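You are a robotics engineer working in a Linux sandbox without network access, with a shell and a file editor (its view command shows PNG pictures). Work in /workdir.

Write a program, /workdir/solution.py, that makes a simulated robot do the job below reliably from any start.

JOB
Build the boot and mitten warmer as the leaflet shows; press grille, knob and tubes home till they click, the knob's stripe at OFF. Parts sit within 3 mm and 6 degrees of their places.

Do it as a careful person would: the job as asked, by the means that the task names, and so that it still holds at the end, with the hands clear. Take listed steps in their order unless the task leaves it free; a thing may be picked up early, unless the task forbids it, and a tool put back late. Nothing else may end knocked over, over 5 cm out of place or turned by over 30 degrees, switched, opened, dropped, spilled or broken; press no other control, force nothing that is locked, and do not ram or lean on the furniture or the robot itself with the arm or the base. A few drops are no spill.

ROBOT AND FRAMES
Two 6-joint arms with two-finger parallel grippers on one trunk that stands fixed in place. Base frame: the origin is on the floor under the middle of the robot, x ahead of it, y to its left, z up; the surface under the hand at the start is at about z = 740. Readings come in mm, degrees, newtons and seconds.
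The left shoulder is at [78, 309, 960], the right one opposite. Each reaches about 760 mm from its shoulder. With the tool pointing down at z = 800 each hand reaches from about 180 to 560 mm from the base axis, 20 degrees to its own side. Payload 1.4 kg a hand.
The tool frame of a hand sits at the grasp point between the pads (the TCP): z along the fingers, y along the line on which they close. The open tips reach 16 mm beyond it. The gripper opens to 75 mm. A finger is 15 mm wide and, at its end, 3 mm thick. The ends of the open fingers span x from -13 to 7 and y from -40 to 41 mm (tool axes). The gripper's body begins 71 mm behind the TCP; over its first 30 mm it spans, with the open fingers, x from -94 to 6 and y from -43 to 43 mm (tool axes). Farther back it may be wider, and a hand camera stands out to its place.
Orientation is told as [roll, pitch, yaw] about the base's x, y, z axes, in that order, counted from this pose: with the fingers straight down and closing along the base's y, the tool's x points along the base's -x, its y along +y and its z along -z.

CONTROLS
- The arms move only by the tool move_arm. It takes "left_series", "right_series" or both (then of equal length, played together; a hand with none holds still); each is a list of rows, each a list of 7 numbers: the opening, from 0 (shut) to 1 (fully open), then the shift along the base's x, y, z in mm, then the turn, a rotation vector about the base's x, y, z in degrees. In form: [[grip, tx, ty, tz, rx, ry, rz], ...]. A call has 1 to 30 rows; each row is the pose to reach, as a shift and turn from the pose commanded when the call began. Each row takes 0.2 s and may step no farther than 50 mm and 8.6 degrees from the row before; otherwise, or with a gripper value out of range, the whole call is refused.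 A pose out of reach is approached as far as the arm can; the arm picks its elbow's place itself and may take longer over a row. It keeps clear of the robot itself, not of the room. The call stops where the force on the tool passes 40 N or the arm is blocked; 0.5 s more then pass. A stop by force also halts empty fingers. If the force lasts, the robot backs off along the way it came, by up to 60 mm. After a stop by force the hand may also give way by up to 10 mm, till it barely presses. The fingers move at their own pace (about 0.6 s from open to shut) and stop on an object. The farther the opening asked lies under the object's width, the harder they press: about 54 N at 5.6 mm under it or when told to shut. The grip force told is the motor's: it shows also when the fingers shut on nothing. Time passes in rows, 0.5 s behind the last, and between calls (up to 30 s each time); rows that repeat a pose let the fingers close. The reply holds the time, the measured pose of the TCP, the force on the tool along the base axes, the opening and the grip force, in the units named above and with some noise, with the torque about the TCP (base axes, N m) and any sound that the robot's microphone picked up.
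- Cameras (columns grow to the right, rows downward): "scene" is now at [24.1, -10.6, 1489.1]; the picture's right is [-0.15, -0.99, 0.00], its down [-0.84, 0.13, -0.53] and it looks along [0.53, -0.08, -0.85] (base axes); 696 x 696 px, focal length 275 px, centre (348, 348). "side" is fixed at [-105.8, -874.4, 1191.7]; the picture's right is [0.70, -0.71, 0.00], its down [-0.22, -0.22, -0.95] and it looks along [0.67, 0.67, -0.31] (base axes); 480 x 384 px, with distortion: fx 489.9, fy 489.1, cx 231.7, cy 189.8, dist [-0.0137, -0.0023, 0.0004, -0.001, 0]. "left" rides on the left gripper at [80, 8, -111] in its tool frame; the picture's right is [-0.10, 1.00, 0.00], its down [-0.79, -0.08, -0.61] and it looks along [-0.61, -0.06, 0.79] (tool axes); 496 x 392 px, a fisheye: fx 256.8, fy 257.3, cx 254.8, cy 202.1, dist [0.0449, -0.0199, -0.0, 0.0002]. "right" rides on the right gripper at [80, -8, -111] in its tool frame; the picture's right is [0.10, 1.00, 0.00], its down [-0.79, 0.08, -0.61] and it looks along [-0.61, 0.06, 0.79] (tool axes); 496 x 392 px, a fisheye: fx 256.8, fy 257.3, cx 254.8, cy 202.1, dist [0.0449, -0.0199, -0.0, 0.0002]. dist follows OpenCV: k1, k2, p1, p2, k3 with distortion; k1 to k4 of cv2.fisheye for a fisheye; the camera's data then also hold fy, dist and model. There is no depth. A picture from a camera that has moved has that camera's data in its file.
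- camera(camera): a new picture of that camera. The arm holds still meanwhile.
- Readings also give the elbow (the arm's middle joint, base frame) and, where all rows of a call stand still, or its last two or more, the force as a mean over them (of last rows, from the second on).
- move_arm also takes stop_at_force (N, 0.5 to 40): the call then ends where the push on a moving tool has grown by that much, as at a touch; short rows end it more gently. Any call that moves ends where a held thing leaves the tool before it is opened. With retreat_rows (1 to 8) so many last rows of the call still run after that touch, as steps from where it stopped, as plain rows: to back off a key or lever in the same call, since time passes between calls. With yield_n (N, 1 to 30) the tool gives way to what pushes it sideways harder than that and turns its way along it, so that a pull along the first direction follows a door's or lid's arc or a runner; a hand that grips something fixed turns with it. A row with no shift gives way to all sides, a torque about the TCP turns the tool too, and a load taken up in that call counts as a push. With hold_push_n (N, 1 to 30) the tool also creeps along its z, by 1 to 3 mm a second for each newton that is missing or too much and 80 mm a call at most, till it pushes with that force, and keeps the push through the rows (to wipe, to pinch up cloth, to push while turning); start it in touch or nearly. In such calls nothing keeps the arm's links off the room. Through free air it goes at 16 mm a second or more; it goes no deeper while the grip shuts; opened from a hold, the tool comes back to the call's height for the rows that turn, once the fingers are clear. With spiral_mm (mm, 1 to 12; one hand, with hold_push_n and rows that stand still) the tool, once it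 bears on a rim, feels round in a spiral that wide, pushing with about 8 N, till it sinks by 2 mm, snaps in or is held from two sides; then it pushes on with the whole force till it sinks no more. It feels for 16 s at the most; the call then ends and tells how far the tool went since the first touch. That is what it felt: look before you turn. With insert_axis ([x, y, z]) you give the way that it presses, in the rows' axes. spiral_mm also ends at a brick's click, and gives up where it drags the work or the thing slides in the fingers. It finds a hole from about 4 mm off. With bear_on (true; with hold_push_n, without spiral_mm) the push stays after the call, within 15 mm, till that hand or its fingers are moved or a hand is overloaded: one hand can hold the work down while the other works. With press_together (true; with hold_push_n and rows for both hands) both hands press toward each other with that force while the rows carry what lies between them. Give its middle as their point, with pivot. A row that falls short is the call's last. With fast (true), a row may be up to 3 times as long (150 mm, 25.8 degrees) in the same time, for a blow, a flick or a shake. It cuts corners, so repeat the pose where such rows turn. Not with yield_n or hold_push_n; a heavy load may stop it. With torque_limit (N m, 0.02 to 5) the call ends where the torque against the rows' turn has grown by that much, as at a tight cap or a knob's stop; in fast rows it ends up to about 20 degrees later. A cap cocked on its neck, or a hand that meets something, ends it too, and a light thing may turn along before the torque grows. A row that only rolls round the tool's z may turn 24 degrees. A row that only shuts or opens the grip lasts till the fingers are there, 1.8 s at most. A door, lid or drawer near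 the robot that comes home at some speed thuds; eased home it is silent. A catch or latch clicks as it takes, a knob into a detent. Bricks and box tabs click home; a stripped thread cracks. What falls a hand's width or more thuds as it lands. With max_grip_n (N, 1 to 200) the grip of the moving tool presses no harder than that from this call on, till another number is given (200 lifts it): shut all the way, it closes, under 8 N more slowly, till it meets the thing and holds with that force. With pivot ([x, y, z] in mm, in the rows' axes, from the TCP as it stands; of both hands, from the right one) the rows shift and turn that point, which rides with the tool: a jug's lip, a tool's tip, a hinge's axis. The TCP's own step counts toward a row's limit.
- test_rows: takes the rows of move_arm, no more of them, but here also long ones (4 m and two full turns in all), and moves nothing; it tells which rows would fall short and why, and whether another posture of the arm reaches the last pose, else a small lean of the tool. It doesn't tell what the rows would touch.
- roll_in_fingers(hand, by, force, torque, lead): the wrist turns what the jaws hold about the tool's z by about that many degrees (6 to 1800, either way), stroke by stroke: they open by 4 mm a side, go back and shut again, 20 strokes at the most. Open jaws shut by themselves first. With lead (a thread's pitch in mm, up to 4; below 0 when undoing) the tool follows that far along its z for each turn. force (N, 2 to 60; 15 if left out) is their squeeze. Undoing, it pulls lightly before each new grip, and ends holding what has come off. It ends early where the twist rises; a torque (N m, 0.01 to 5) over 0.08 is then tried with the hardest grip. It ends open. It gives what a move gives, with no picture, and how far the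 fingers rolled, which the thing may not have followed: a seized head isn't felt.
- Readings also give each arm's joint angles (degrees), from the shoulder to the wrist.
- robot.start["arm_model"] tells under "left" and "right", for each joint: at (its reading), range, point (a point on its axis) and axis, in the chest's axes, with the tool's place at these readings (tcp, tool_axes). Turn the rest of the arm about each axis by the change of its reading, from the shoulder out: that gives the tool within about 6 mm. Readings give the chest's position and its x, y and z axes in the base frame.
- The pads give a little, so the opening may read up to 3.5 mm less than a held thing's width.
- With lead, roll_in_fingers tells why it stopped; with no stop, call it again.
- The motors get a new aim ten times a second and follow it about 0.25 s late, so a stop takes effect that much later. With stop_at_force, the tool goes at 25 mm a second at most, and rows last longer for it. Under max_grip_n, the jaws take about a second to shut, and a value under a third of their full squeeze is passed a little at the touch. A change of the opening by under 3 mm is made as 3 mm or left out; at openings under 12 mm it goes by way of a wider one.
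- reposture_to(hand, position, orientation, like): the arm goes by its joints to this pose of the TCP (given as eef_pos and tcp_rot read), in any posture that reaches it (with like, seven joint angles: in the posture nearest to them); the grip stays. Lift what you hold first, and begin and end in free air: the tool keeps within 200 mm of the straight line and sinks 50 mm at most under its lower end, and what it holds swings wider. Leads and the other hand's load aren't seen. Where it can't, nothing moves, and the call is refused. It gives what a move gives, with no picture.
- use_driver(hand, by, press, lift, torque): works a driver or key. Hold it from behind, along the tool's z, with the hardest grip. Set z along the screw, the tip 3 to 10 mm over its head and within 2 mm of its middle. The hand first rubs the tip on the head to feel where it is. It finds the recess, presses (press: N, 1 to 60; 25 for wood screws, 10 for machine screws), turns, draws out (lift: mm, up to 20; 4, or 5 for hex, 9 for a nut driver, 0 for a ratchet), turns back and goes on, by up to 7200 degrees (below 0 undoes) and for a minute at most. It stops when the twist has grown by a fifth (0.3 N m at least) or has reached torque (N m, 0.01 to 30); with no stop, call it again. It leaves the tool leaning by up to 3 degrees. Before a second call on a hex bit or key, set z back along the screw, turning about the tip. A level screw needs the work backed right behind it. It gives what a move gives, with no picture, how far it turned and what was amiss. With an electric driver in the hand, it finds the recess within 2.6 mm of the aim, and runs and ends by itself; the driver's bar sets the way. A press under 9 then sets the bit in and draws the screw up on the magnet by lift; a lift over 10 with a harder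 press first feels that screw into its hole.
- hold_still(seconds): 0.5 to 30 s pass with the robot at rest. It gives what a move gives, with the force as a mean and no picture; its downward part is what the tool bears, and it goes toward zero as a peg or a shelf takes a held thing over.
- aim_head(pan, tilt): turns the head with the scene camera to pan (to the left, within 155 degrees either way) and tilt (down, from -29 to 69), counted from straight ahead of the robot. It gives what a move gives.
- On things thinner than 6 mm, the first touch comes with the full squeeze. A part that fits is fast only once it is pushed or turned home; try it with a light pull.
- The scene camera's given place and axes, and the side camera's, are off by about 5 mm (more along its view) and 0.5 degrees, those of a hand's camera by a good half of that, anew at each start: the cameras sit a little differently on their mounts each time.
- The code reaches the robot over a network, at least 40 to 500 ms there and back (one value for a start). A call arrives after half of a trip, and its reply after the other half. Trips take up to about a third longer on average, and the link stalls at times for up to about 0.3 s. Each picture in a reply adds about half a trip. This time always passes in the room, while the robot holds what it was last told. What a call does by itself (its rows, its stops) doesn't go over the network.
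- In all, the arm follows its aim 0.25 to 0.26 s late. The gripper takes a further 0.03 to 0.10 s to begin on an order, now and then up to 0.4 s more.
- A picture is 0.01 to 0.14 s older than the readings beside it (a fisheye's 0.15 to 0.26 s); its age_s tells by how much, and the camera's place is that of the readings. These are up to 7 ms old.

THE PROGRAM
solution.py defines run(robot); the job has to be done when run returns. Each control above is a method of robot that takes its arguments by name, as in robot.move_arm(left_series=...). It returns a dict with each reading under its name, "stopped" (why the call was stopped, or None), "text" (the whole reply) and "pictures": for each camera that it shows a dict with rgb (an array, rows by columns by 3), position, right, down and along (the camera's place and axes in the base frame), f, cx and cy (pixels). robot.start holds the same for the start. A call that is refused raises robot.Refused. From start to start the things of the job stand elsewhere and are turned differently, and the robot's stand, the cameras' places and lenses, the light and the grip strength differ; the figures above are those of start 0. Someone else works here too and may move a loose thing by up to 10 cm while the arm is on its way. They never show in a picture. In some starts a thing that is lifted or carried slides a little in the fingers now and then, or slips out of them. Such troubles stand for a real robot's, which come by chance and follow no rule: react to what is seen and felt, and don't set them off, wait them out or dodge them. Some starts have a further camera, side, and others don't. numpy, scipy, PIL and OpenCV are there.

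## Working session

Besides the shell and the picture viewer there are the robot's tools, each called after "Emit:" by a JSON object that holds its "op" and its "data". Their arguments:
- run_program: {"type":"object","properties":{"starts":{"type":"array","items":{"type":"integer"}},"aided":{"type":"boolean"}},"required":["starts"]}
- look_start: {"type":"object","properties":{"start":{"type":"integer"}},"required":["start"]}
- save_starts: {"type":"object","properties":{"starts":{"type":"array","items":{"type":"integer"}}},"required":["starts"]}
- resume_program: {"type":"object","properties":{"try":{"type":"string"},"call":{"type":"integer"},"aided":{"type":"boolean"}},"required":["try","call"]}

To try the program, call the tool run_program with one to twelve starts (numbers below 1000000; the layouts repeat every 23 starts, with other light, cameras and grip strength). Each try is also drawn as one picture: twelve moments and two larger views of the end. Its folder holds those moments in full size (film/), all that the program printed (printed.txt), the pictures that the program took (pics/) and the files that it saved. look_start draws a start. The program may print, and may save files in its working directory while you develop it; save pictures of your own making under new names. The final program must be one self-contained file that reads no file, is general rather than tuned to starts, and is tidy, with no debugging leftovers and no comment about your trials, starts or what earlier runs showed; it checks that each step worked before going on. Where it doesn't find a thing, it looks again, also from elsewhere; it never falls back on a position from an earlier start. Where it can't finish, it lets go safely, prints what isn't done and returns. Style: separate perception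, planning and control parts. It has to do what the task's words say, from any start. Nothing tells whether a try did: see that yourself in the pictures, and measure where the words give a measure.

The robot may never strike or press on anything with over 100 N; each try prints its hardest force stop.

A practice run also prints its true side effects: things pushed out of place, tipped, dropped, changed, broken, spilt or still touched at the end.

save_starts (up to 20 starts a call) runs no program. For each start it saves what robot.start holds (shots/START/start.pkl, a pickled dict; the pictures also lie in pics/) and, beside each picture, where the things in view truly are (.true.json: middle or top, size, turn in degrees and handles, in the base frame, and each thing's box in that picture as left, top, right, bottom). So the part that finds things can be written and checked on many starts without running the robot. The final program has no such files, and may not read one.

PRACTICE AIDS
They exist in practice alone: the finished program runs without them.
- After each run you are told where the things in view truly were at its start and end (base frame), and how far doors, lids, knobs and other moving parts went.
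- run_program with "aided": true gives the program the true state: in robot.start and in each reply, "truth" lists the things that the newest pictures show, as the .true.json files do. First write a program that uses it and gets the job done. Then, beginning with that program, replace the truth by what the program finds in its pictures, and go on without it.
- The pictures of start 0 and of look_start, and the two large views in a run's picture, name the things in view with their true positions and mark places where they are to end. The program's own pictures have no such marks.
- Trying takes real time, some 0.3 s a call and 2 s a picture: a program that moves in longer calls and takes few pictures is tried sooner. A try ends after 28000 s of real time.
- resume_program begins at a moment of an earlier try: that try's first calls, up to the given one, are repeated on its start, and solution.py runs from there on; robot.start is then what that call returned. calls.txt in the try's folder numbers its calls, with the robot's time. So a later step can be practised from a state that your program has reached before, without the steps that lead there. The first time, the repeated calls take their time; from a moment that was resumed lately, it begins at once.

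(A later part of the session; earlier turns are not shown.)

Emit:
{"op": "run_program", "data": {"starts": [21,4]}}

```text
start 21: the program crashed; ended at 368 s after 261 calls; force stops 0; side effects: md short0 is still touched; picture: runs/010_start21/film.png
truly, at the start (base frame, mm): blower base middle [468.0, 27.0, 773.0], turned -89.0 degrees; fan impeller middle [366.0, 245.0, 753.0], turned 126.0 degrees; charcoal cartridge middle [408.0, -286.0, 760.0], turned 120.0 degrees; charcoal cartridge middle [368.0, -208.0, 760.0], turned 153.0 degrees; boot nozzle middle [511.0, -431.0, 774.0], turned 22.0 degrees; mitten nozzle middle [458.0, -214.0, 779.0], turned 103.0 degrees; mitten nozzle middle [633.0, -355.0, 779.0], turned 157.0 degrees; boot nozzle middle [411.0, -456.0, 774.0], turned -68.0 degrees; long air tube middle [385.0, 457.0, 756.0], turned -180.0 degrees; short air tube middle [498.0, 268.0, 762.0], turned 48.0 degrees; short air tube middle [627.0, 210.0, 762.0], turned -132.0 degrees; long air tube middle [709.0, 363.0, 756.0], turned -17.0 degrees; fan grille middle [366.0, 358.0, 750.0], turned 93.0 degrees; timer knob middle [578.0, -476.0, 749.0], turned 158.0 degrees; nozzle rack middle [550.0, -270.0, 749.0], turned -90.0 degrees; tube board middle [569.0, 341.0, 753.0], turned -93.0 degrees
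truly, at the end (base frame, mm): blower base middle [468.0, 27.0, 773.0], turned -89.0 degrees; fan impeller middle [433.0, 122.0, 788.0], turned 120.0 degrees; charcoal cartridge middle [434.0, 46.0, 795.0], turned -7.0 degrees; charcoal cartridge middle [435.0, -10.0, 795.0], turned -163.0 degrees; boot nozzle middle [511.0, -431.0, 774.0], turned 22.0 degrees; mitten nozzle middle [458.0, -214.0, 779.0], turned 103.0 degrees; mitten nozzle middle [633.0, -355.0, 779.0], turned 157.0 degrees; boot nozzle middle [411.0, -456.0, 774.0], turned -68.0 degrees; long air tube middle [385.0, 457.0, 756.0], turned -180.0 degrees; short air tube middle [503.0, 64.0, 840.0], turned 165.0 degrees; short air tube middle [627.0, 210.0, 762.0], turned -132.0 degrees; long air tube middle [709.0, 363.0, 756.0], turned -17.0 degrees; fan grille middle [432.0, 122.0, 799.0], turned -101.0 degrees; timer knob middle [431.0, -89.0, 812.0], turned -95.0 degrees; tube board middle [569.0, 341.0, 753.0], turned -93.0 degrees; leaflet middle [839.0, 178.0, 873.0], turned -103.0 degrees
0.4 -0.3 -0.  -0.4  0.1]
  down -7.0 n250 t352 foot [ 1.   0.  -1.5] rot [-0.1 -0.   0. ] F [-1.7  0.5  0.1] w 30.6 lead [ 0.1  0.3 -0.1 -0.3 -0.2  0. ]
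  spiral 2 n251 t354 foot [ 0.6  0.7 -3.2] rot [-0.1 -1.2 -0.3] F [ 2.5 -0.2  3.1] w 30.6 lead [0.1 1.2 0.3 0.9 3.3 0.5]
  down -8.2 n252 t355 foot [ 1.7 -0.4 -1.3] rot [-0.8 -0.8  0. ] F [11.1  1.1 -0.1] w 30.6 lead [ 0.2  0.8 -0.5  0.2  0.7  0.2]
  down -13.2 n253 t356 foot [ 0.9 -0.8 -2.1] rot [-0.9 -0.7 -0. ] F [0.5 2.3 2.7] w 30.6 lead [ 0.1  1.3 -0.4 -0.2  0.8  0.2]
  press 3 n254 t358 foot [ 0.9  0.6 -3.4] rot [-0.1 -0.3 -0.2] F [-11.7  -0.7   3.4] w 30.6 lead [-0.   0.7  0.7 -0.1  3.1  0.5]
  press 6 n255 t359 foot [ 1.8  1.4 -4.4] rot [ 0.2 -0.5 -0.3] F [-2.5  0.6  6.9] w 30.6 lead [ 0.2  1.5  1.7 -0.5  5.7  0.6]
  press 9 n256 t360 foot [ 1.   1.9 -5.4] rot [ 0.3 -0.7 -0.3] F [-1.4  0.5  9.9] w 30.6 lead [0.1 3.  1.4 0.  8.6 0.6]
  press 12 n257 t362 foot [ 1.   1.6 -5.5] rot [ 0.4 -0.8 -0.5] F [ 5.9  1.2 11.8] w 30.6 lead [-0.   3.9  2.3 -0.6 11.3  0.7]
  press 16 n258 t363 foot [ 0.1  1.6 -6.9] rot [ 0.4 -0.7 -0.6] F [ 2.6  2.4 18.5] w 30.6 lead [ 0.1  5.2  2.7 -0.3 15.3  0.8]
  press 20 n259 t365 foot [ 0.2  2.5 -8.1] rot [ 0.6 -1.2 -0.6] F [ 0.6  0.  20.4] w 30.6 lead [ 0.1  6.9  2.7 -0.1 18.9  0.8]
  press 25 n260 t366 foot [-0.6  3.2 -9.8] rot [ 0.8 -1.1 -0.7] F [-4.6  1.1 25. ] w 30.6 lead [ 0.1  8.5  3.5 -0.2 23.6  0.8]
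   TEXT 261 stopped in row 3 (left hand): the arm was blocked; the commanded pose is now the measured one ["left joints allow a turn about the tool's z of: [220.0, -20.0]", 'stops so far: 1', 'stopped in row 3 (left hand): the arm was blocked; the commanded pose is now the measured one']
Traceback (most recent call last):
  File "solution.py", line 1844, in run
    if not insert(b,spy,arm,p,m,g): return
           ~~~~~~^^^^^^^^^^^^^^^^^
  File "solution.py", line 1807, in insert
    arm.send(np.linspace(arm.command,arm.joints_for(T)+arm.pushing([0,0,-F],pt),4)[1:]);d=rep(f'press {F}')
    ~~~~~~~~^^^^^^^^^^^^^^^^^^^^^^^^^^^^^^^^^^^^^^^^^^^^^^^^^^^^^^^^^^^^^^^^^^^^^^^^^^^
  File "solution.py", line 1583, in send
    raise Blocked(reply["stopped"])
<run_path>.Blocked: stopped in row 3 (left hand): the arm was blocked; the commanded pose is now the measured one

start 4: the program crashed; ended at 160 s after 92 calls; force stops 0; side effects: md grille is still touched; picture: runs/010_start4/film.png
truly, at the start (base frame, mm): blower base middle [462.0, 6.0, 773.0], turned -180.0 degrees; fan impeller middle [487.0, 168.0, 753.0], turned 16.0 degrees; charcoal cartridge middle [390.0, -241.0, 760.0], turned 68.0 degrees; charcoal cartridge middle [376.0, -386.0, 760.0], turned 98.0 degrees; boot nozzle middle [506.0, -213.0, 780.0], turned 27.0 degrees; mitten nozzle middle [276.0, -208.0, 779.0], turned -160.0 degrees; mitten nozzle middle [531.0, -135.0, 779.0], turned 103.0 degrees; boot nozzle middle [334.0, -137.0, 774.0], turned 4.0 degrees; long air tube middle [480.0, 506.0, 756.0], turned -19.0 degrees; short air tube middle [569.0, 303.0, 762.0], turned 25.0 degrees; short air tube middle [420.0, 318.0, 756.0], turned 135.0 degrees; long air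 tube middle [506.0, 412.0, 768.0], turned 96.0 degrees; fan grille middle [329.0, 333.0, 750.0], turned 178.0 degrees; timer knob middle [378.0, -438.0, 749.0], turned 88.0 degrees; tube board middle [519.0, 352.0, 753.0], turned -108.0 degrees; nozzle rack middle [503.0, -312.0, 749.0], turned -92.0 degrees
truly, at the end (base frame, mm): blower base middle [462.0, 6.0, 773.0], turned -180.0 degrees; fan impeller middle [558.0, 40.0, 788.0], turned 12.0 degrees; charcoal cartridge middle [390.0, -241.0, 760.0], turned 68.0 degrees; charcoal cartridge middle [376.0, -386.0, 760.0], turned 98.0 degrees; boot nozzle middle [506.0, -213.0, 780.0], turned 27.0 degrees; mitten nozzle middle [276.0, -208.0, 779.0], turned -160.0 degrees; mitten nozzle middle [531.0, -135.0, 779.0], turned 103.0 degrees; boot nozzle middle [334.0, -137.0, 774.0], turned 4.0 degrees; long air tube middle [480.0, 506.0, 756.0], turned -19.0 degrees; short air tube middle [569.0, 303.0, 762.0], turned 25.0 degrees; short air tube middle [420.0, 318.0, 756.0], turned 135.0 degrees; long air tube middle [506.0, 412.0, 768.0], turned 96.0 degrees; fan grille middle [557.0, 41.0, 799.0], turned 66.0 degrees; timer knob middle [378.0, -438.0, 749.0], turned 88.0 degrees; leaflet middle [790.0, -102.0, 873.0], turned -96.0 degrees; tube board middle [519.0, 352.0, 753.0], turned -108.0 degrees
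  -0.1 -0.2 -0.  -0.   0.2]
  settled n81 t143 foot [ 1.  -0.4  4.1] rot [-0.1 -0.2  0.1] F [-2.9  0.7 -0.1] w 54.2 lead [-0.1  0.3 -0.2 -0.2 -0.2 -0.2]
  down -3.0 n82 t145 foot [ 1.1 -0.4 -1.3] rot [-0.  -0.2  0.1] F [-0.3  0.6  1.6] w 54.2 lead [-0.1  0.3  0.3 -0.4 -0.3 -0.3]
  down -7.0 n83 t147 foot [-0.4  0.5 -4.8] rot [ 0.1 -0.   0.1] F [-0.1  0.1  1.3] w 54.2 lead [-0.1  0.6 -0.3 -0.4 -0.3 -0.3]
  down -12.0 n84 t148 foot [ 0.1  0.2 -5.4] rot [ 0.  -0.1  0.1] F [-0.4 -0.8  3.6] w 54.2 lead [-0.1  0.8  0.3 -1.1 -0.3 -0.2]
  press 3 n85 t150 foot [-1.2 -0.4 -4.9] rot [-0.2  0.  -0.1] F [10.1 -5.7  2.7] w 54.2 lead [-0.2  1.6  0.   1.5  0.   0. ]
  press 6 n86 t151 foot [-1.4 -0.4 -6.8] rot [-0.1  0.2 -0.1] F [-1.9  0.4  5.6] w 54.2 lead [0.  2.4 0.9 2.6 0.1 0. ]
  press 9 n87 t152 foot [-1.7  0.3 -7.7] rot [0.1 0.3 0. ] F [-2.8  2.4  7.2] w 54.2 lead [-0.1  3.5  1.8  3.4 -0.1  0.1]
  press 12 n88 t154 foot [-1.7 -0.1 -8.6] rot [ 0.   0.5 -0.1] F [-0.4 -1.7 12.5] w 54.2 lead [ 0.   4.4  3.1  4.  -0.2  0.2]
  press 16 n89 t155 foot [ -3.4   0.5 -10.3] rot [ 0.1  0.8 -0.2] F [ 3.1 -2.3 15.8] w 54.2 lead [ 0.1  6.1  3.6  5.6 -0.   0.3]
  press 20 n90 t157 foot [ -4.3   2.9 -13.3] rot [0.7 0.8 0.1] F [ 4.9 -3.1 19.9] w 54.2 lead [-0.2  7.8  3.9  7.  -0.5  0.3]
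  press 25 n91 t158 foot [ -5.7   2.9 -14.8] rot [ 0.8  1.1 -0. ] F [ 1.7 -0.9 25.3] w 54.2 lead [-0.1  9.8  5.3  7.9 -1.1  0.6]
   TEXT 92 stopped in row 3 (left hand): the arm was blocked; the commanded pose is now the measured one ["left joints allow a turn about the tool's z of: [110.0, -120.0]", 'stops so far: 1', 'stopped in row 3 (left hand): the arm was blocked; the commanded pose is now the measured one']
Traceback (most recent call last):
  File "solution.py", line 1844, in run
    if not insert(b,spy,arm,p,m,g): return
           ~~~~~~^^^^^^^^^^^^^^^^^
  File "solution.py", line 1807, in insert
    arm.send(np.linspace(arm.command,arm.joints_for(T)+arm.pushing([0,0,-F],pt),4)[1:]);d=rep(f'press {F}')
    ~~~~~~~~^^^^^^^^^^^^^^^^^^^^^^^^^^^^^^^^^^^^^^^^^^^^^^^^^^^^^^^^^^^^^^^^^^^^^^^^^^^
  File "solution.py", line 1583, in send
    raise Blocked(reply["stopped"])
<run_path>.Blocked: stopped in row 3 (left hand): the arm was blocked; the commanded pose is now the measured one
```

```bash
cd /workdir; sed -n '/^== n24/,$p' runs/010_start21/printed.txt | cut -c1-170 | grep -v "fit Plate" | head -210
```

```text
== n24 t52 real 59 impeller left cost 3.2 lean 0.026365176363754017 0.0 pinch [ 0.  0. 10.] (-95.8, -34.15)
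   fit impeller sup 0.84 vis 1.00 moved [ 1.2 -0.1 -1.3 -0.1  0.1  0. ]
  width 12.4 part [363.6 241.3 751.7] lean 0.2 hd 68
   fit impeller sup 0.87 vis 0.76 moved [-1.  -1.4  1.1 -1.8  1.2  0. ]
  in hand change [ 1.7  0.2 -1.1 -0.1  2.2 -0. ]
  looked n38 t73 foot [ 1.1  0.7 13.3] rot [-1.8  0.9  0.6] F [-7.9  2.5  0.2] w 12.4 lead [-0.1  0.2 -0.2  0.2 -0.3 -0.4]
  glided n39 t75 foot [-0.  -1.8  9.7] rot [-0.6  0.  -0.3] F [-0.9  0.3  1.1] w 12.4 lead [-0.   0.4 -0.   0.   0.3 -0.1]
  settled n44 t79 foot [ 0.1 -0.1  6.5] rot [-0.   0.1 -0. ] F [-1.8  0.5  1. ] w 12.4 lead [ 0.1  0.2 -0.3  0.1  0.4  0.2]
   fit impeller sup 0.80 vis 0.77 moved [ 0.1  0.2 -0.2  0.1 -0.1  0. ]
  in hand change [-0.2  0.   0.2  0.1 -0.1 -0. ]
  looked n45 t79 foot [-0.3  0.1  6. ] rot [ 0.1 -0.  -0.1] F [-1.8  0.5  1. ] w 12.4 lead [ 0.1  0.2 -0.3  0.1  0.4  0.2]
  glided n46 t80 foot [-0.6  0.3  5. ] rot [ 0.1  0.1 -0.1] F [-0.5  0.4  0.5] w 12.4 lead [ 0.   0.3 -0.2 -0.2  0.3  0.3]
  settled n51 t85 foot [-0.6  0.1  2.7] rot [ 0.1  0.2 -0.3] F [-9.5  3.3 -0.6] w 12.4 lead [-0.1  0.2 -0.5  0.2 -0.   0.1]
  down -3.0 n52 t87 foot [ 1.1 -0.3  1.5] rot [ 0.  -0.3  0. ] F [1.  0.2 1. ] w 12.4 lead [-0.1  0.6 -0.1 -0.2 -0.1 -0. ]
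  down -7.0 n53 t88 foot [ 1.  -0.4 -3.2] rot [0.1 0.  0. ] F [1.4 0.  1.1] w 12.4 lead [-0.1  0.3  0.3 -0.7 -0.1  0. ]
  down -12.0 n54 t89 foot [ 0.6 -0.5 -5.4] rot [0.  0.2 0. ] F [-0.3 -0.7  1.6] w 12.4 lead [-0.1  0.5  0.7 -1.4 -0.   0. ]
  down -17.0 n55 t91 foot [ -1.3  -1.  -12.4] rot [-0.3  0.2 -0.1] F [-8.2  3.3 -0.1] w 12.4 lead [-0.1  0.7 -0.3 -0.6  0.3  0.2]
  down -22.0 n56 t92 foot [ -0.5  -0.8 -17.1] rot [-0.3  0.1 -0. ] F [ 0.  -0.8  2.2] w 12.4 lead [-0.1  0.7 -0.2 -0.6  0.2  0.1]
  down -27.0 n57 t93 foot [ -1.   -1.8 -17.4] rot [-0.3  0.1 -0.1] F [ 1.6 -0.3  7.1] w 12.4 lead [-0.4  1.2  0.1 -1.4  0.2  0. ]
  press 3 n58 t94 foot [ -1.2  -1.2 -17.3] rot [-0.1 -0.  -0.1] F [-6.3  1.5  2.5] w 12.4 lead [-0.2  1.   0.2 -0.1  0.9 -0. ]
  press 6 n59 t96 foot [ -0.2  -1.2 -17.1] rot [-0.2 -0.  -0.2] F [ 7.  -1.9  5.7] w 12.4 lead [ 0.1  1.7  0.9 -0.6  1.7  0.2]
  press 10 n60 t98 foot [ -0.1  -0.5 -17.6] rot [-0.   0.  -0.2] F [ 4.6 -1.7  8.9] w 12.4 lead [-0.   2.7  1.5 -0.9  2.8  0.2]
  eased n61 t99 foot [ -0.8  -1.6 -16.5] rot [-0.4  0.1 -0.2] F [ 3.2 -2.5 -0.8] w 12.4 lead [ 0.   0.2 -0.1 -0.   0.4  0. ]
  opened n62 t100 foot [ -0.4  -1.8 -16.7] rot [-0.4  0.1 -0.2] F [-1.9 -0.3 -0.9] w 25.4 lead [-0.1  0.1  0.  -0.1  0.3 -0. ]
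   fit impeller sup 0.00 vis 0.00 moved [0. 0. 0. 0. 0. 0.]
== n64 t102 real 125 grille left cost 4.4 lean 0.018600490597776798 0.0 pinch [0. 0. 8.] (-95.8, -34.15)
   fit grille sup 0.52 vis 0.96 moved [ 1.6  1.6 -4.2 -0.1  0.   0. ]
  width 53.6 part [364.5 357.3 746.3] lean 0.1 hd 83
   fit grille sup 0.80 vis 0.71 moved [ 0.9  2.   2.3 -0.3  0.1  0. ]
  in hand change [ 2.2  0.1 -2.3 -0.  -0.3 -0. ]
  looked n75 t122 foot [-0.8  3.1 16.4] rot [-0.7  0.1  0.4] F [-7.6  4.2 -0.3] w 53.6 lead [ 0.   0.7 -0.7  0.1  0.5 -0.1]
  glided n76 t124 foot [-0.3  1.6  6.3] rot [ 0.1  0.2 -0. ] F [-0.2  0.4  0.4] w 53.6 lead [ 0.2  0.7 -0.8  0.2  0.5  0.1]
  settled n81 t128 foot [-0.5 -0.3  5.7] rot [ 0.1  0.1 -0.2] F [-7.1  2.8  0.7] w 53.6 lead [ 0.1  0.2 -0.5  0.2  0.1  0. ]
   fit grille sup 0.67 vis 0.71 moved [ 0.  -0.   0.2  0.8 -0.3  0. ]
  in hand change [ 0.   0.  -0.2 -0.   0.8 -0. ]
  looked n82 t128 foot [-0.   0.1  5.8] rot [ 0.9 -0.3 -0.2] F [-7.1  2.8  0.7] w 53.6 lead [ 0.1  0.2 -0.5  0.2  0.1  0. ]
  glided n83 t129 foot [-0.3 -0.5  4.5] rot [ 0.2  0.1 -0.1] F [-5.7  3.2 -0.4] w 53.6 lead [-0.   0.2 -0.1 -0.2 -0.  -0. ]
  settled n88 t134 foot [-0.4  1.2  2. ] rot [ 0.2  0.2 -0.1] F [-3.2  2.2 -1.5] w 53.6 lead [ 0.  -0.6 -0.2  0.1 -0.1  0.2]
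  down -3.0 n89 t135 foot [ 1.3 -0.3  2.1] rot [-0.1 -0.2 -0. ] F [-0.4 -0.8  0.1] w 53.6 lead [ 0.1 -0.1  0.3 -0.5 -0.1  0.2]
  down -7.0 n90 t137 foot [ 2.3 -1.  -0.3] rot [-0.3 -0.5 -0. ] F [-1.8  0.4  0.5] w 53.6 lead [ 0.1  0.1  0.3 -0.5 -0.1  0.3]
  spiral 2 n91 t138 foot [-1.2 -0.9 -5.2] rot [-0.6 -0.4 -0.2] F [ 1.7 -1.   3.9] w 53.6 lead [ 0.   0.5  0.3  0.6 -0.4  0.2]
  down -10.2 n92 t140 foot [ 0.9 -0.3 -5.1] rot [-0.2 -0.4 -0.3] F [-7.7  3.7  1.8] w 53.6 lead [ 0.2  0.8 -0.1 -0.3 -0.   0.3]
  press 3 n93 t141 foot [ 0.6 -0.2 -5.1] rot [-0.2 -0.3 -0.2] F [ 0.5 -0.8  2.7] w 53.6 lead [ 0.   1.1  0.   0.3 -0.6  0.2]
  press 6 n94 t142 foot [-0.2 -0.2 -5.9] rot [-0.2 -0.2 -0.3] F [-6.7  3.1  5. ] w 53.6 lead [-0.1  1.9  0.3  0.1 -1.1  0.3]
  press 9 n95 t144 foot [ 0.  -0.1 -6.3] rot [-0.1 -0.2 -0.2] F [-0.9  0.3  9.5] w 53.6 lead [-0.1  2.7  0.9 -0.3 -1.8  0.1]
  press 12 n96 t145 foot [-0.1 -0.2 -6.6] rot [-0.1 -0.1 -0.1] F [-4.4  1.5 12.7] w 53.6 lead [-0.   3.4  1.7 -0.8 -2.4  0. ]
  press 16 n97 t146 foot [-0.1 -0.2 -6.8] rot [-0.   0.  -0.2] F [-0.2 -1.3 15.4] w 53.6 lead [ 0.   4.5  2.4 -1.4 -3.1 -0. ]
  press 20 n98 t148 foot [-0.2  0.3 -8.3] rot [ 0.2  0.1 -0.2] F [-3.2  0.2 17.6] w 53.6 lead [-0.1  5.3  3.1 -1.9 -4.1 -0. ]
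  press 25 n99 t149 foot [-1.1  0.2 -9.1] rot [ 0.3  0.3 -0.2] F [-0.4 -0.2 23.5] w 53.6 lead [-0.1  6.8  3.9 -2.7 -5.2 -0.2]
  press 30 n100 t150 foot [ -3.6   1.8 -11.5] rot [ 0.6  0.7 -0.2] F [ 2.7 -2.3 29.7] w 53.6 lead [-0.1  8.1  4.3 -3.4 -6.3 -0.2]
  eased n101 t152 foot [ 0.5  0.5 -6. ] rot [ 0.3 -0.3 -0.2] F [ 4.8 -3.1  0.4] w 53.6 lead [ 0.   0.6  0.2  0.2 -0.3  0. ]
  opened n102 t153 foot [ 0.4 -0.4 -6.1] rot [ 0.4 -0.4 -0.2] F [-1.1  1.   1.4] w 67.6 lead [-0.2  0.5  0.3  0.2 -0.4 -0.1]
   fit grille sup 0.93 vis 0.89 moved [ 0.  -0.  -0.3  0.3 -0.1  0. ]
== n104 t154 real 187 knob right cost 4.0 lean 20.00175117243603 19.99999999999997 pinch [0. 0. 7.] (108.0, -34.2)
   fit knob sup 0.94 vis 0.64 moved [ 3.3 -3.8 -4.2  0.  -0.   0. ]
  width 30.4 part [ 569.4 -484.3  745.2] lean 0.0 hd -103
   fit knob sup 0.91 vis 0.56 moved [ 0.5  2.2  0.5 -1.1  0.3  0. ]
  in hand change [-2.3  0.1  0.2  0.3  1.1  0.8]
  looked n118 t179 foot [ 0.4 -0.8  9.9] rot [-1.3  0.3 -1.6] F [2.3 0.9 0. ] w 30.4 lead [ 0.   0.2 -0.9  0.8 -0.2 -0.4]
  glided n119 t181 foot [-1.9  1.5  5.1] rot [-0.2  0.4  0.3] F [1.9 1.  1. ] w 30.4 lead [-0.  -0.2 -0.5  0.5 -0.2 -0.4]
  settled n122 t184 foot [-0.1 -0.3  7. ] rot [ 0.1 -0.1  0.2] F [ 2.6  1.7 -0.2] w 30.4 lead [-0.  -0.1 -0.9  0.6  0.   0.3]
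   fit knob sup 0.87 vis 0.57 moved [ 0.1  0.2 -0.2  0.3 -0.1  0. ]
  in hand change [-0.1 -0.   0.3 -0.4 -0.4 -1.2]
  looked n123 t184 foot [-0.3  0.1  6.7] rot [ 0.4 -0.3  1.5] F [ 2.6  1.7 -0.2] w 30.4 lead [-0.  -0.1 -0.9  0.6  0.   0.3]
  glided n124 t185 foot [0.7 0.7 9.2] rot [ 0.4 -0.  -0.2] F [3.1 1.8 0.2] w 30.4 lead [ 0.1  0.4 -0.3 -0.2  0.4  0.1]
  settled n129 t190 foot [-3.5 -1.8 -2. ] rot [-0.1  0.4 -0. ] F [1.7 0.5 0.7] w 30.4 lead [ 0.2 -0.2 -0.6  0.4 -0.1  0. ]
  down -3.0 n130 t191 foot [1.1 0.6 2. ] rot [ 0.2 -0.2 -0. ] F [1.2 0.4 1. ] w 30.4 lead [ 0.1  0.2 -0.2 -0.2 -0.   0. ]
  down -7.0 n131 t193 foot [ 2.7  1.2 -0. ] rot [ 0.2 -0.5 -0.2] F [0.6 0.  0.2] w 30.4 lead [ 0.2  0.3  0.2 -0.4 -0.1 -0.1]
  spiral 2 n132 t194 foot [-4.  -2.3 -5.9] rot [-0.   0.1 -0.2] F [1.7 0.4 2.5] w 30.4 lead [0.1 0.5 0.2 1.  0.3 0.1]
  down -10.9 n133 t196 foot [-2.  -1.3 -5.9] rot [ 0.  -0.1 -0.3] F [-2.4 -2.   1.9] w 30.4 lead [-0.   1.1 -0.6 -0.3 -0.1 -0.3]
  down -15.9 n134 t197 foot [-1.5 -0.9 -6.2] rot [ 0.  -0.1 -0.3] F [-1.5 -1.3  5.8] w 30.4 lead [ 0.   1.4  0.  -1.3 -0.1 -0.3]
  press 3 n135 t198 foot [-1.9 -0.9 -5.7] rot [-0.1  0.  -0.2] F [1.3 1.2 2.4] w 30.4 lead [-0.   1.3 -0.1  0.8  0.1 -0.2]
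  press 6 n136 t200 foot [-2.1 -1.7 -6.2] rot [-0.3  0.2 -0.2] F [-0.8  1.2  4.8] w 30.4 lead [ 0.1  2.   0.7  1.   0.1 -0.1]
  press 9 n137 t201 foot [-2.4 -1.3 -6.7] rot [-0.2  0.2  0.1] F [0.1 0.7 8.6] w 30.4 lead [0.1 2.8 1.2 1.4 0.5 0. ]
  press 12 n138 t202 foot [-2.3 -1.8 -7.3] rot [-0.3  0.2 -0.1] F [-0.3  0.6 11.3] w 30.4 lead [-0.1  3.7  1.7  1.9  0.6 -0.1]
  press 16 n139 t203 foot [-3.7 -1.7 -8.3] rot [-0.2  0.6  0.1] F [-4.1 -2.4 13.4] w 30.4 lead [0.2 4.8 2.6 2.2 1.2 0.1]
  press 20 n140 t205 foot [-3.4 -1.7 -8.8] rot [-0.   0.7  0.1] F [-1.3 -0.4 20.3] w 30.4 lead [0.1 5.9 3.4 2.5 1.8 0.1]
  press 25 n141 t206 foot [ -5.2  -2.2 -10.1] rot [-0.2  1.2  0.2] F [-3.2 -1.8 23.8] w 30.4 lead [0.1 7.2 4.5 2.8 2.4 0.1]
  press 30 n142 t207 foot [ -7.7  -3.3 -15.8] rot [-0.4  1.8  0.1] F [-0.3 -1.5 27.6] w 30.4 lead [-0.   8.2  4.9  3.3  2.8 -0.1]
  eased n143 t209 foot [-1.9 -0.6 -5.7] rot [ 0.6  0.5 -0.1] F [5.8 3.3 1.7] w 30.4 lead [ 0.4  1.1  0.5  0.   0.3 -0. ]
  opened n144 t210 foot [-5.4 -2.3 -8.6] rot [ 0.4  1.1 -0.1] F [-1.1 -0.1  0.8] w 44.4 lead [ 0.3  1.1 -0.1  0.1  0.4 -0.1]
   fit knob sup 0.53 vis 1.00 moved [-2.   1.2 -0.1 -1.5 -1.  -0. ]
== n146 t212 real 246 cartridge right cost 2.9 lean 0.19175660901612446 0.0 pinch [ 0.  0. 17.] (36.25, -34.15)
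   fit cartridge sup 0.94 vis 1.00 moved [ 2.1  0.2 -5.2  0.5  0.1  0. ]
  width 24.6 part [ 362.7 -212.9  754.7] lean 0.3 hd 90
   fit cartridge sup 0.74 vis 0.61 moved [ 0.5 -0.8  3.3  1.7  2.   0. ]
  in hand change [ 1.   0.2 -3.3 -0.2 -2.6 -0. ]
  looked n157 t226 foot [-0.2 -5.9 18.9] rot [ 1.3  1.8 -0.6] F [-6.4 -7.3 -1. ] w 24.6 lead [ 0.1  0.6 -0.4 -0.3 -0.3 -0.1]
  glided n158 t228 foot [0.5 3.5 7.3] rot [0.6 0.1 0.4] F [ 1.2  0.4 -0.2] w 24.6 lead [ 0.1  0.5 -0.1 -0.2  0.2  0.2]
  settled n163 t232 foot [-0.9 -0.3  5.3] rot [-0.2  0.1  0.1] F [-1.2 -0.6  0.1] w 24.6 lead [ 0.1 -0.  -0.9  0.5  0.2  0.1]
   fit cartridge sup 0.69 vis 0.60 moved [ 0.7 -0.5  1.7  1.2  1.1  0. ]
  in hand change [ 0.9 -0.1 -1.7  0.1 -1.6 -0. ]
  looked n164 t232 foot [-0.5  0.   6.4] rot [1.1 1.2 0.1] F [-1.2 -0.6  0.1] w 24.6 lead [ 0.1 -0.  -0.9  0.5  0.2  0.1]
  glided n165 t234 foot [ 2.5 -1.8  7.3] rot [ 0.4 -0.  -0.6] F [1.  0.5 1.1] w 24.6 lead [ 0.3  0.3 -0.5  0.1  0.5  0.1]
  settled n170 t239 foot [-1.3  1.1  2.8] rot [0.1 0.2 0.1] F [ 4.5  4.3 -0.4] w 24.6 lead [ 0.1  0.1 -0.2  0.   0.1  0. ]
  down -3.0 n171 t240 foot [-0.2  0.9  0. ] rot [-0.  -0.   0.1] F [-1.4 -1.4  0.1] w 24.6 lead [-0.1  0.2  0.3 -0.6  0.1 -0. ]
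  down -7.0 n172 t242 foot [-0.3  0.6 -5.5] rot [-0.  -0.   0.1] F [0.8 1.8 1.8] w 24.6 lead [-0.1  0.1  0.1 -0.3  0.1 -0. ]
  down -12.0 n173 t243 foot [-0.2  0.7 -7.7] rot [ 0.  -0.1  0. ] F [ 0.2 -0.2  2. ] w 24.6 lead [-0.1  0.4  0.2 -0.6  0.1 -0. ]
  down -17.0 n174 t244 foot [ -0.2   0.6 -12. ] rot [ 0.1 -0.1  0.1] F [-0.4 -0.3  0.1] w 24.6 lead [ 0.1  0.7 -0.1 -0.5  0.1  0.1]
  down -22.0 n175 t246 foot [  0.2   0.3 -16.3] rot [-0.  -0.2  0.1] F [-0.4  0.3  0.3] w 24.6 lead [-0.1  0.6  0.3 -0.8 -0.  -0. ]
  down -27.0 n176 t247 foot [  0.3   0.3 -18.2] rot [-0.  -0.2  0.1] F [ 0.2 -0.3  3.9] w 24.6 lead [ 0.   0.8  0.5 -1.3 -0.   0. ]
  press 3 n177 t248 foot [ -1.1   0.2 -18.7] rot [ 0.2 -0.   0.1] F [ 0.6 -0.5  2.7] w 24.6 lead [-0.1  1.3 -0.2  0.5 -1.   0.1]
  press 6 n178 t249 foot [ -1.2   0.7 -19.4] rot [0.2 0.1 0.1] F [-1.  -0.6  4.9] w 24.6 lead [-0.1  2.1  0.6  0.3 -2.   0.1]
  press 10 n179 t251 foot [ -1.4   1.  -19.9] rot [ 0.2  0.2 -0.1] F [ 2.7  2.2 10.5] w 24.6 lead [-0.2  3.2  1.7 -0.1 -3.3 -0.1]
  eased n180 t252 foot [  0.2   0.3 -17.5] rot [ 0.2 -0.4 -0.1] F [ 3.4  1.9 -0.5] w 24.6 lead [-0.   0.6 -0.6  0.5 -0.4  0. ]
  opened n181 t253 foot [  0.1   0.2 -17.8] rot [ 0.2 -0.4 -0.2] F [ 0.7 -0.2  0.5] w 37.6 lead [-0.   0.4 -0.4  0.4 -0.4 -0.1]
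   fit cartridge sup 0.76 vis 0.56 moved [-0.  -0.  -2.6  0.1  0.1 -0. ]
== n183 t255 real 291 cartridge right cost 3.0 lean 4.865093604238297 5.0 pinch [ 0.  0. 17.] (-20.2, -34.15)
   fit cartridge sup 0.95 vis 1.00 moved [ 2.1 -0.4 -4.6 -0.5 -0.  -0. ]
  width 24.6 part [ 402.1 -291.3  755.3] lean 0.6 hd -83
   fit cartridge sup 0.76 vis 0.59 moved [ 0.7 -0.4  2.3  1.1  1.9  0. ]
  in hand change [ 1.   0.  -2.2  0.  -2.3 -0. ]
  looked n197 t282 foot [ 0.2 -0.1 17.8] rot [ 1.3  1.5 -0.5] F [-0.5 -0.7  1. ] w 24.6 lead [-0.   0.4 -0.  -0.  -0.2 -0.5]
  glided n198 t284 foot [-0.8  0.2  5.4] rot [0.2 0.6 0.2] F [1.3 1.2 0.8] w 24.6 lead [ 0.1  0.2  0.2 -0.3  0.4 -0.2]
  settled n203 t288 foot [-0.9 -1.1  4.6] rot [-0.3  0.1  0.2] F [6.7 7.4 0.1] w 24.6 lead [ 0.  -0.3 -0.3  0.3  0.   0.2]
   fit cartridge sup 0.66 vis 0.59 moved [ 0.4 -0.3  1.2  0.6  0.6 -0. ]
  in hand change [ 0.6  0.1 -1.2  0.3 -0.8  0. ]
  looked n204 t288 foot [-1.2 -0.9  5. ] rot [0.3 0.7 0.2] F [6.7 7.4 0.1] w 24.6 lead [ 0.  -0.3 -0.3  0.3  0.   0.2]
  glided n205 t290 foot [ 0.  -1.8  4.8] rot [-0.   0.2 -0.4] F [-7.2 -9.6 -1.1] w 24.6 lead [ 0.1 -0.3 -0.2 -0.1  0.1 -0.1]
  settled n210 t294 foot [-0.7  0.8  4.6] rot [0.  0.  0.2] F [-3.8 -4.6 -1. ] w 24.6 lead [-0.2  0.4 -0.3 -0.1  0.3 -0.4]
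  down -3.0 n211 t296 foot [-0.8  0.6 -2.1] rot [-0.1  0.1  0.3] F [1.  0.6 1.2] w 24.6 lead [-0.2  0.4 -0.2 -0.3  0.4 -0.2]
  down -7.0 n212 t297 foot [-0.4  0.5 -6.2] rot [-0.1  0.1  0.3] F [4.4 5.4 0.3] w 24.6 lead [-0.2  0.4 -0.1 -0.3  0.4 -0.1]
  down -12.0 n213 t298 foot [-0.2  0.8 -9.5] rot [0.  0.  0.3] F [0.1 0.4 0.7] w 24.6 lead [-0.3  0.5  0.  -0.5  0.4 -0.1]
  down -17.0 n214 t300 foot [  0.2  -0.4 -15.1] rot [-0.1  0.1  0.3] F [-0.3  1.   0.6] w 24.6 lead [-0.1  0.6 -0.2 -0.4  0.4 -0. ]
  down -22.0 n215 t301 foot [  0.4  -0.2 -18.3] rot [0.  0.  0.3] F [2.1 1.9 3. ] w 24.6 lead [-0.2  0.7 -0.1 -0.5  0.4 -0. ]
  down -27.0 n216 t302 foot [  0.5  -0.  -18.2] rot [ 0.1 -0.   0.3] F [6.5 9.2 3.9] w 24.6 lead [-0.2  1.2  0.3 -1.3  0.4 -0. ]
  press 3 n217 t304 foot [ -0.9   0.2 -19. ] rot [ 0.2  0.3 -0. ] F [-1.6 -1.7  4.2] w 24.6 lead [-0.1  1.   0.4  0.3 -0.9  0. ]
  press 6 n218 t305 foot [ -1.4  -0.1 -19.8] rot [ 0.1  0.5 -0.1] F [-2.4 -4.   5. ] w 24.6 lead [ 0.1  1.9  1.3  0.  -2.1 -0. ]
  press 10 n219 t306 foot [ -2.    0.5 -21. ] rot [ 0.4  0.5 -0.2] F [3.2 3.4 9.5] w 24.6 lead [ 0.   3.6  1.6  0.5 -3.6 -0.1]
  eased n220 t308 foot [ -0.3  -1.  -18.9] rot [-0.  -0.1 -0.3] F [-4.3 -5.4  0.4] w 24.6 lead [-0.   0.2 -0.1 -0.  -0.7 -0.1]
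  opened n221 t309 foot [ -1.6  -0.7 -19.6] rot [ 0.2  0.2 -0.3] F [5.  7.3 0.7] w 37.6 lead [ 0.1  0.3 -0.4  0.1 -0.4 -0.1]
   fit cartridge sup 0.74 vis 0.57 moved [-0.2 -0.3 -2.6  0.4 -0.1  0. ]
== n223 t311 real 358 short tube left cost 3.3 lean 36.391760895854304 54.0 pinch [ 0.  0. 35.] (-37.3, 38.35)
   fit short tube sup 0.92 vis 1.00 moved [-0.   0.2  0.3 -4.1 -5.1 -4.8]
  width 30.8 part [497.  264.4 759.7] lean 97.0 hd 139
   fit short tube sup 0.46 vis 0.57 moved [ 0.8  1.1 -1.2  2.6 -1.2 -0. ]
NOT SEEN IN HAND
  looked n238 t340 foot [ 0.1  4.  10.4] rot [ 0.5 -0.5  0. ] F [-6.1  0.1  0.4] w 30.8 lead [ 0.1  0.3 -0.7  0.2 -0.5  0.6]
  glided n239 t341 foot [-0.9  0.8  7.6] rot [0.4 0.1 0. ] F [-6.1 -0.4  0.6] w 30.8 lead [ 0.1  0.6 -0.8 -0.  -0.8  0.5]
  settled n244 t346 foot [ 1.3 -1.   7. ] rot [-0.2 -0.1 -0.2] F [10.4  0.8 -1. ] w 30.8 lead [ 0.  -0.2  0.4 -0.2 -0.1  0.1]
   fit short tube sup 0.66 vis 0.53 moved [-0.3 -0.5 -1.2  0.5  0.2  0. ]
  in hand change [-0.7  0.2  1.2 -0.2 -0.5 -0.3]
  looked n245 t346 foot [ 0.5 -1.1  5.3] rot [ 0.4  0.1 -0.2] F [10.4  0.8 -1. ] w 30.8 lead [ 0.  -0.2  0.4 -0.2 -0.1  0.1]
  glided n246 t347 foot [-3.2 -0.3 -1.5] rot [0.5 0.4 0. ] F [ 2.   0.7 -1.4] w 30.6 lead [-0.2 -0.2 -0.7  0.7 -0.5 -0.4]
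  settled n248 t349 foot [-0.   0.5  3.4] rot [-0.  -0.1  0. ] F [-1.7 -0.3 -1. ] w 30.6 lead [-0.  -0.  -1.   0.7 -0.4 -0. ]
  down -3.0 n249 t351 foot [1.3 0.2 2.8] rot [-0.  -0.3 -0. ] F [ 0.2 -0.6 -0.2] w 30.6 lead [-0.   0.4 -0.3 -0.  -0.4  0.1]
  down -7.0 n250 t352 foot [ 1.   0.  -1.5] rot [-0.1 -0.   0. ] F [-1.7  0.5  0.1] w 30.6 lead [ 0.1  0.3 -0.1 -0.3 -0.2  0. ]
  spiral 2 n251 t354 foot [ 0.6  0.7 -3.2] rot [-0.1 -1.2 -0.3] F [ 2.5 -0.2  3.1] w 30.6 lead [0.1 1.2 0.3 0.9 3.3 0.5]
  down -8.2 n252 t355 foot [ 1.7 -0.4 -1.3] rot [-0.8 -0.8  0. ] F [11.1  1.1 -0.1] w 30.6 lead [ 0.2  0.8 -0.5  0.2  0.7  0.2]
  down -13.2 n253 t356 foot [ 0.9 -0.8 -2.1] rot [-0.9 -0.7 -0. ] F [0.5 2.3 2.7] w 30.6 lead [ 0.1  1.3 -0.4 -0.2  0.8  0.2]
  press 3 n254 t358 foot [ 0.9  0.6 -3.4] rot [-0.1 -0.3 -0.2] F [-11.7  -0.7   3.4] w 30.6 lead [-0.   0.7  0.7 -0.1  3.1  0.5]
  press 6 n255 t359 foot [ 1.8  1.4 -4.4] rot [ 0.2 -0.5 -0.3] F [-2.5  0.6  6.9] w 30.6 lead [ 0.2  1.5  1.7 -0.5  5.7  0.6]
  press 9 n256 t360 foot [ 1.   1.9 -5.4] rot [ 0.3 -0.7 -0.3] F [-1.4  0.5  9.9] w 30.6 lead [0.1 3.  1.4 0.  8.6 0.6]
  press 12 n257 t362 foot [ 1.   1.6 -5.5] rot [ 0.4 -0.8 -0.5] F [ 5.9  1.2 11.8] w 30.6 lead [-0.   3.9  2.3 -0.6 11.3  0.7]
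  press 16 n258 t363 foot [ 0.1  1.6 -6.9] rot [ 0.4 -0.7 -0.6] F [ 2.6  2.4 18.5] w 30.6 lead [ 0.1  5.2  2.7 -0.3 15.3  0.8]
  press 20 n259 t365 foot [ 0.2  2.5 -8.1] rot [ 0.6 -1.2 -0.6] F [ 0.6  0.  20.4] w 30.6 lead [ 0.1  6.9  2.7 -0.1 18.9  0.8]
  press 25 n260 t366 foot [-0.6  3.2 -9.8] rot [ 0.8 -1.1 -0.7] F [-4.6  1.1 25. ] w 30.6 lead [ 0.1  8.5  3.5 -0.2 23.6  0.8]
   TEXT 261 stopped in row 3 (left hand): the arm was blocked; the commanded pose is now the measured one ["left joints allow a turn about the tool's z of: [220.0, -20.0]
Traceback (most recent call last):
  File "solution.py", line 1844, in run
    if not insert(b,spy,arm,p,m,g): return
           ~~~~~~^^^^^^^^^^^^^^^^^
  File "solution.py", line 1807, in insert
    arm.send(np.linspace(arm.command,arm.joints_for(T)+arm.pushing([0,0,-F],pt),4)[1:]);d=rep(f'press {F}')
    ~~~~~~~~^^^^^^^^^^^^^^^^^^^^^^^^^^^^^^^^^^^^^^^^^^^^^^^^^^^^^^^^^^^^^^^^^^^^^^^^^^^
  File "solution.py", line 1583, in send
    raise Blocked(reply["stopped"])
<run_path>.Blocked: stopped in row 3 (left hand): the arm was blocked; the commanded pose is now the measured one
```

```bash
cd /workdir; sed -n '/^== n/,$p' runs/010_start4/printed.txt | cut -c1-170 | grep -v "fit Plate" | head -48; ls runs/010_start21
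```

```text
== n24 t59 real 66 impeller left cost 4.2 lean 24.99735696712392 25.0 pinch [ 0.  0. 10.] (-95.8, -34.15)
   fit impeller sup 0.72 vis 1.00 moved [-1.   2.5 -0.2  0.1  0.  -0. ]
  width 12.6 part [488.6 175.8 752.8] lean 0.1 hd -22
   fit impeller sup 0.78 vis 0.74 moved [-1.   0.5 -1.   0.4  0.8 -0. ]
  in hand change [ 1.5 -0.1  0.4  0.   0.9  0. ]
  looked n33 t78 foot [ 2.8  3.1 12.4] rot [0.2 0.4 0.8] F [-4.8  2.8 -0.2] w 12.6 lead [ 0.3  0.4 -0.6  0.7 -0.2 -0.4]
  glided n34 t80 foot [-2.7  0.3  2.9] rot [ 0.4  0.9 -0.3] F [ 3.9 -1.6  0.6] w 12.6 lead [ 0.2 -0.4  0.4 -0.3 -0.1 -0.2]
  settled n39 t85 foot [ 0.9 -1.  10. ] rot [-0.1 -0.1 -0.2] F [-13.1   7.3  -0.5] w 12.6 lead [ 0.  -0.4  0.4 -0.4  0.2  0.3]
   fit impeller sup 0.80 vis 0.74 moved [ 0.1  0.2  0.  -0.3 -0.6  0. ]
  in hand change [ 0.   0.2 -0.  -0.  -0.7  0. ]
  looked n40 t85 foot [ 0.8 -1.7 10.5] rot [-0.5 -0.8 -0.3] F [-13.1   7.3  -0.5] w 12.6 lead [ 0.  -0.4  0.4 -0.4  0.2  0.3]
  glided n41 t87 foot [ 0.7 -0.7  8. ] rot [-0.2 -0.6  0.1] F [-3.4  0.8 -0.4] w 12.6 lead [-0.1  0.4 -0.3  0.2  0.   0.2]
  settled n44 t90 foot [ 0.5 -0.1  3.4] rot [0.2 0.1 0.2] F [-1.3  0.9  0.1] w 12.6 lead [-0.1 -0.1  0.7 -0.4 -0.4 -0.2]
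  down -3.0 n45 t92 foot [-2.2 -0.4 -3.3] rot [-0.1  0.4 -0.3] F [-3.   1.8  0. ] w 12.6 lead [-0.1 -0.   0.6 -0.5 -0.1  0. ]
  down -7.0 n46 t94 foot [-0.6 -0.9 -4.4] rot [-0.2  0.  -0.2] F [ 8.  -3.9  1.9] w 12.6 lead [-0.2  0.2  0.7 -0.6 -0.1 -0. ]
  down -12.0 n47 t95 foot [-0.9 -0.8 -5.1] rot [-0.3 -0.2 -0.3] F [ 2.2 -2.3  2.5] w 12.6 lead [-0.1  0.8  0.4 -0.8 -0.1 -0. ]
  down -17.0 n48 t96 foot [-0.8 -0.9 -5.7] rot [-0.4 -0.2 -0.3] F [0.7 0.2 6.4] w 12.6 lead [-0.1  1.2  0.7 -1.3 -0.1 -0. ]
  press 3 n49 t98 foot [-0.4 -1.  -5.2] rot [-0.3 -0.1 -0.2] F [ 3.4 -0.9  3.1] w 12.6 lead [-0.1  1.5  0.1  1.4  0.2  0.1]
  press 6 n50 t100 foot [-1.5 -1.1 -6.4] rot [-0.2  0.3 -0.2] F [-5.9  3.2  3.6] w 12.6 lead [-0.   2.2  1.3  2.1  0.1  0.1]
  press 10 n51 t101 foot [-1.9 -0.6 -7.6] rot [0.  0.4 0.1] F [-9.9  4.3  8.5] w 12.6 lead [-0.3  3.7  2.5  3.1 -0.1 -0. ]
  eased n52 t102 foot [-0.8 -1.6 -5.1] rot [-0.2  0.3 -0.1] F [-12.6   6.6  -0.2] w 12.6 lead [ 0.1 -0.1  0.7 -0.4  0.2  0.1]
  opened n53 t104 foot [-3.1 -0.2 -9.1] rot [0.  0.7 0.1] F [-12.6   5.8  -0.2] w 24.5 lead [ 0.1 -0.  -0.3  0.2  0.1 -0. ]
   fit impeller sup 0.91 vis 0.18 moved [-0.1 -0.2  0.8  0.3 -0.1  0. ]
== n55 t106 real 124 grille left cost 6.3 lean 24.980632750005753 25.0 pinch [0. 0. 8.] (-95.8, -34.15)
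   fit grille sup 0.86 vis 1.00 moved [ 0.4  1.1 -2.1 -0.2  0.1  0. ]
  width 54.2 part [331.8 340.5 748.4] lean 0.2 hd 83
   fit grille sup 0.93 vis 0.72 moved [-0.6  0.3  1.2  0.8  1.1 -0. ]
  in hand change [ 0.1 -0.1 -1.3 -0.2  1.4  0.1]
  looked n68 t128 foot [ 1.9  3.1 14.3] rot [0.9 1.1 0.9] F [ 4.5 -2.5  0.7] w 54.2 lead [ 0.2 -0.   0.4 -0.3 -0.4 -0.5]
  glided n69 t131 foot [-2.1  0.2  0.9] rot [ 0.3  0.5 -0.3] F [15.  -6.9 -0.8] w 54.2 lead [ 0.1 -0.6  0.3 -0.1 -0.3 -0.2]
  settled n74 t136 foot [ 0.9 -1.   9.7] rot [-0.2 -0.3 -0.2] F [ 4.7 -2.9  0. ] w 54.2 lead [ 0.2 -0.4  0.2 -0.4 -0.1  0.3]
   fit grille sup 0.89 vis 0.73 moved [ 0.2 -0.2 -0.2 -0.1 -0.1  0. ]
  in hand change [-0.1 -0.1  0.3 -0.  -0.1 -0. ]
  looked n75 t136 foot [ 1.2 -1.6  9.3] rot [-0.2 -0.4 -0.2] F [ 4.7 -2.9  0. ] w 54.2 lead [ 0.2 -0.4  0.2 -0.4 -0.1  0.3]
  glided n76 t138 foot [-0.5 -0.9  4.5] rot [-0.1 -0.1 -0. ] F [ 2.  -1.6  0.4] w 54.2 lead [ 0.  -0.1 -0.2 -0.  -0.   0.2]
  settled n81 t143 foot [ 1.  -0.4  4.1] rot [-0.1 -0.2  0.1] F [-2.9  0.7 -0.1] w 54.2 lead [-0.1  0.3 -0.2 -0.2 -0.2 -0.2]
  down -3.0 n82 t145 foot [ 1.1 -0.4 -1.3] rot [-0.  -0.2  0.1] F [-0.3  0.6  1.6] w 54.2 lead [-0.1  0.3  0.3 -0.4 -0.3 -0.3]
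  down -7.0 n83 t147 foot [-0.4  0.5 -4.8] rot [ 0.1 -0.   0.1] F [-0.1  0.1  1.3] w 54.2 lead [-0.1  0.6 -0.3 -0.4 -0.3 -0.3]
  down -12.0 n84 t148 foot [ 0.1  0.2 -5.4] rot [ 0.  -0.1  0.1] F [-0.4 -0.8  3.6] w 54.2 lead [-0.1  0.8  0.3 -1.1 -0.3 -0.2]
  press 3 n85 t150 foot [-1.2 -0.4 -4.9] rot [-0.2  0.  -0.1] F [10.1 -5.7  2.7] w 54.2 lead [-0.2  1.6  0.   1.5  0.   0. ]
  press 6 n86 t151 foot [-1.4 -0.4 -6.8] rot [-0.1  0.2 -0.1] F [-1.9  0.4  5.6] w 54.2 lead [0.  2.4 0.9 2.6 0.1 0. ]
  press 9 n87 t152 foot [-1.7  0.3 -7.7] rot [0.1 0.3 0. ] F [-2.8  2.4  7.2] w 54.2 lead [-0.1  3.5  1.8  3.4 -0.1  0.1]
  press 12 n88 t154 foot [-1.7 -0.1 -8.6] rot [ 0.   0.5 -0.1] F [-0.4 -1.7 12.5] w 54.2 lead [ 0.   4.4  3.1  4.  -0.2  0.2]
  press 16 n89 t155 foot [ -3.4   0.5 -10.3] rot [ 0.1  0.8 -0.2] F [ 3.1 -2.3 15.8] w 54.2 lead [ 0.1  6.1  3.6  5.6 -0.   0.3]
  press 20 n90 t157 foot [ -4.3   2.9 -13.3] rot [0.7 0.8 0.1] F [ 4.9 -3.1 19.9] w 54.2 lead [-0.2  7.8  3.9  7.  -0.5  0.3]
  press 25 n91 t158 foot [ -5.7   2.9 -14.8] rot [ 0.8  1.1 -0. ] F [ 1.7 -0.9 25.3] w 54.2 lead [-0.1  9.8  5.3  7.9 -1.1  0.6]
   TEXT 92 stopped in row 3 (left hand): the arm was blocked; the commanded pose is now the measured one ["left joints allow a turn about the tool's z of: [110.0, -120.0]
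Traceback (most recent call last):
calls.pkl
calls.txt
film
film.png
pics
printed.txt
solution.py
state104.pkl
state146.pkl
state183.pkl
state223.pkl
state24.pkl
state64.pkl
v003_0_survey.jpg
v013_0_cal.jpg
v013_1_cal.jpg
v013_2_cal.jpg
v013_3_cal.jpg
v013_4_cal.jpg
v024_0_cal.jpg
v024_1_cal.jpg
v024_2_cal.jpg
v024_3_cal.jpg
v024_4_cal.jpg
v036_0_pick.jpg
v038_0_held.jpg
v045_0_held.jpg
v064_0_seated.jpg
v072_0_pick.jpg
v075_0_held.jpg
v082_0_held.jpg
v104_0_seated.jpg
v116_0_pick.jpg
v118_0_held.jpg
v123_0_held.jpg
v146_0_seated.jpg
v155_0_pick.jpg
v157_0_held.jpg
v164_0_held.jpg
v183_0_seated.jpg
v194_0_pick.jpg
v197_0_held.jpg
v204_0_held.jpg
v223_0_seated.jpg
v235_0_pick.jpg
v238_0_held.jpg
v245_0_held.jpg
```

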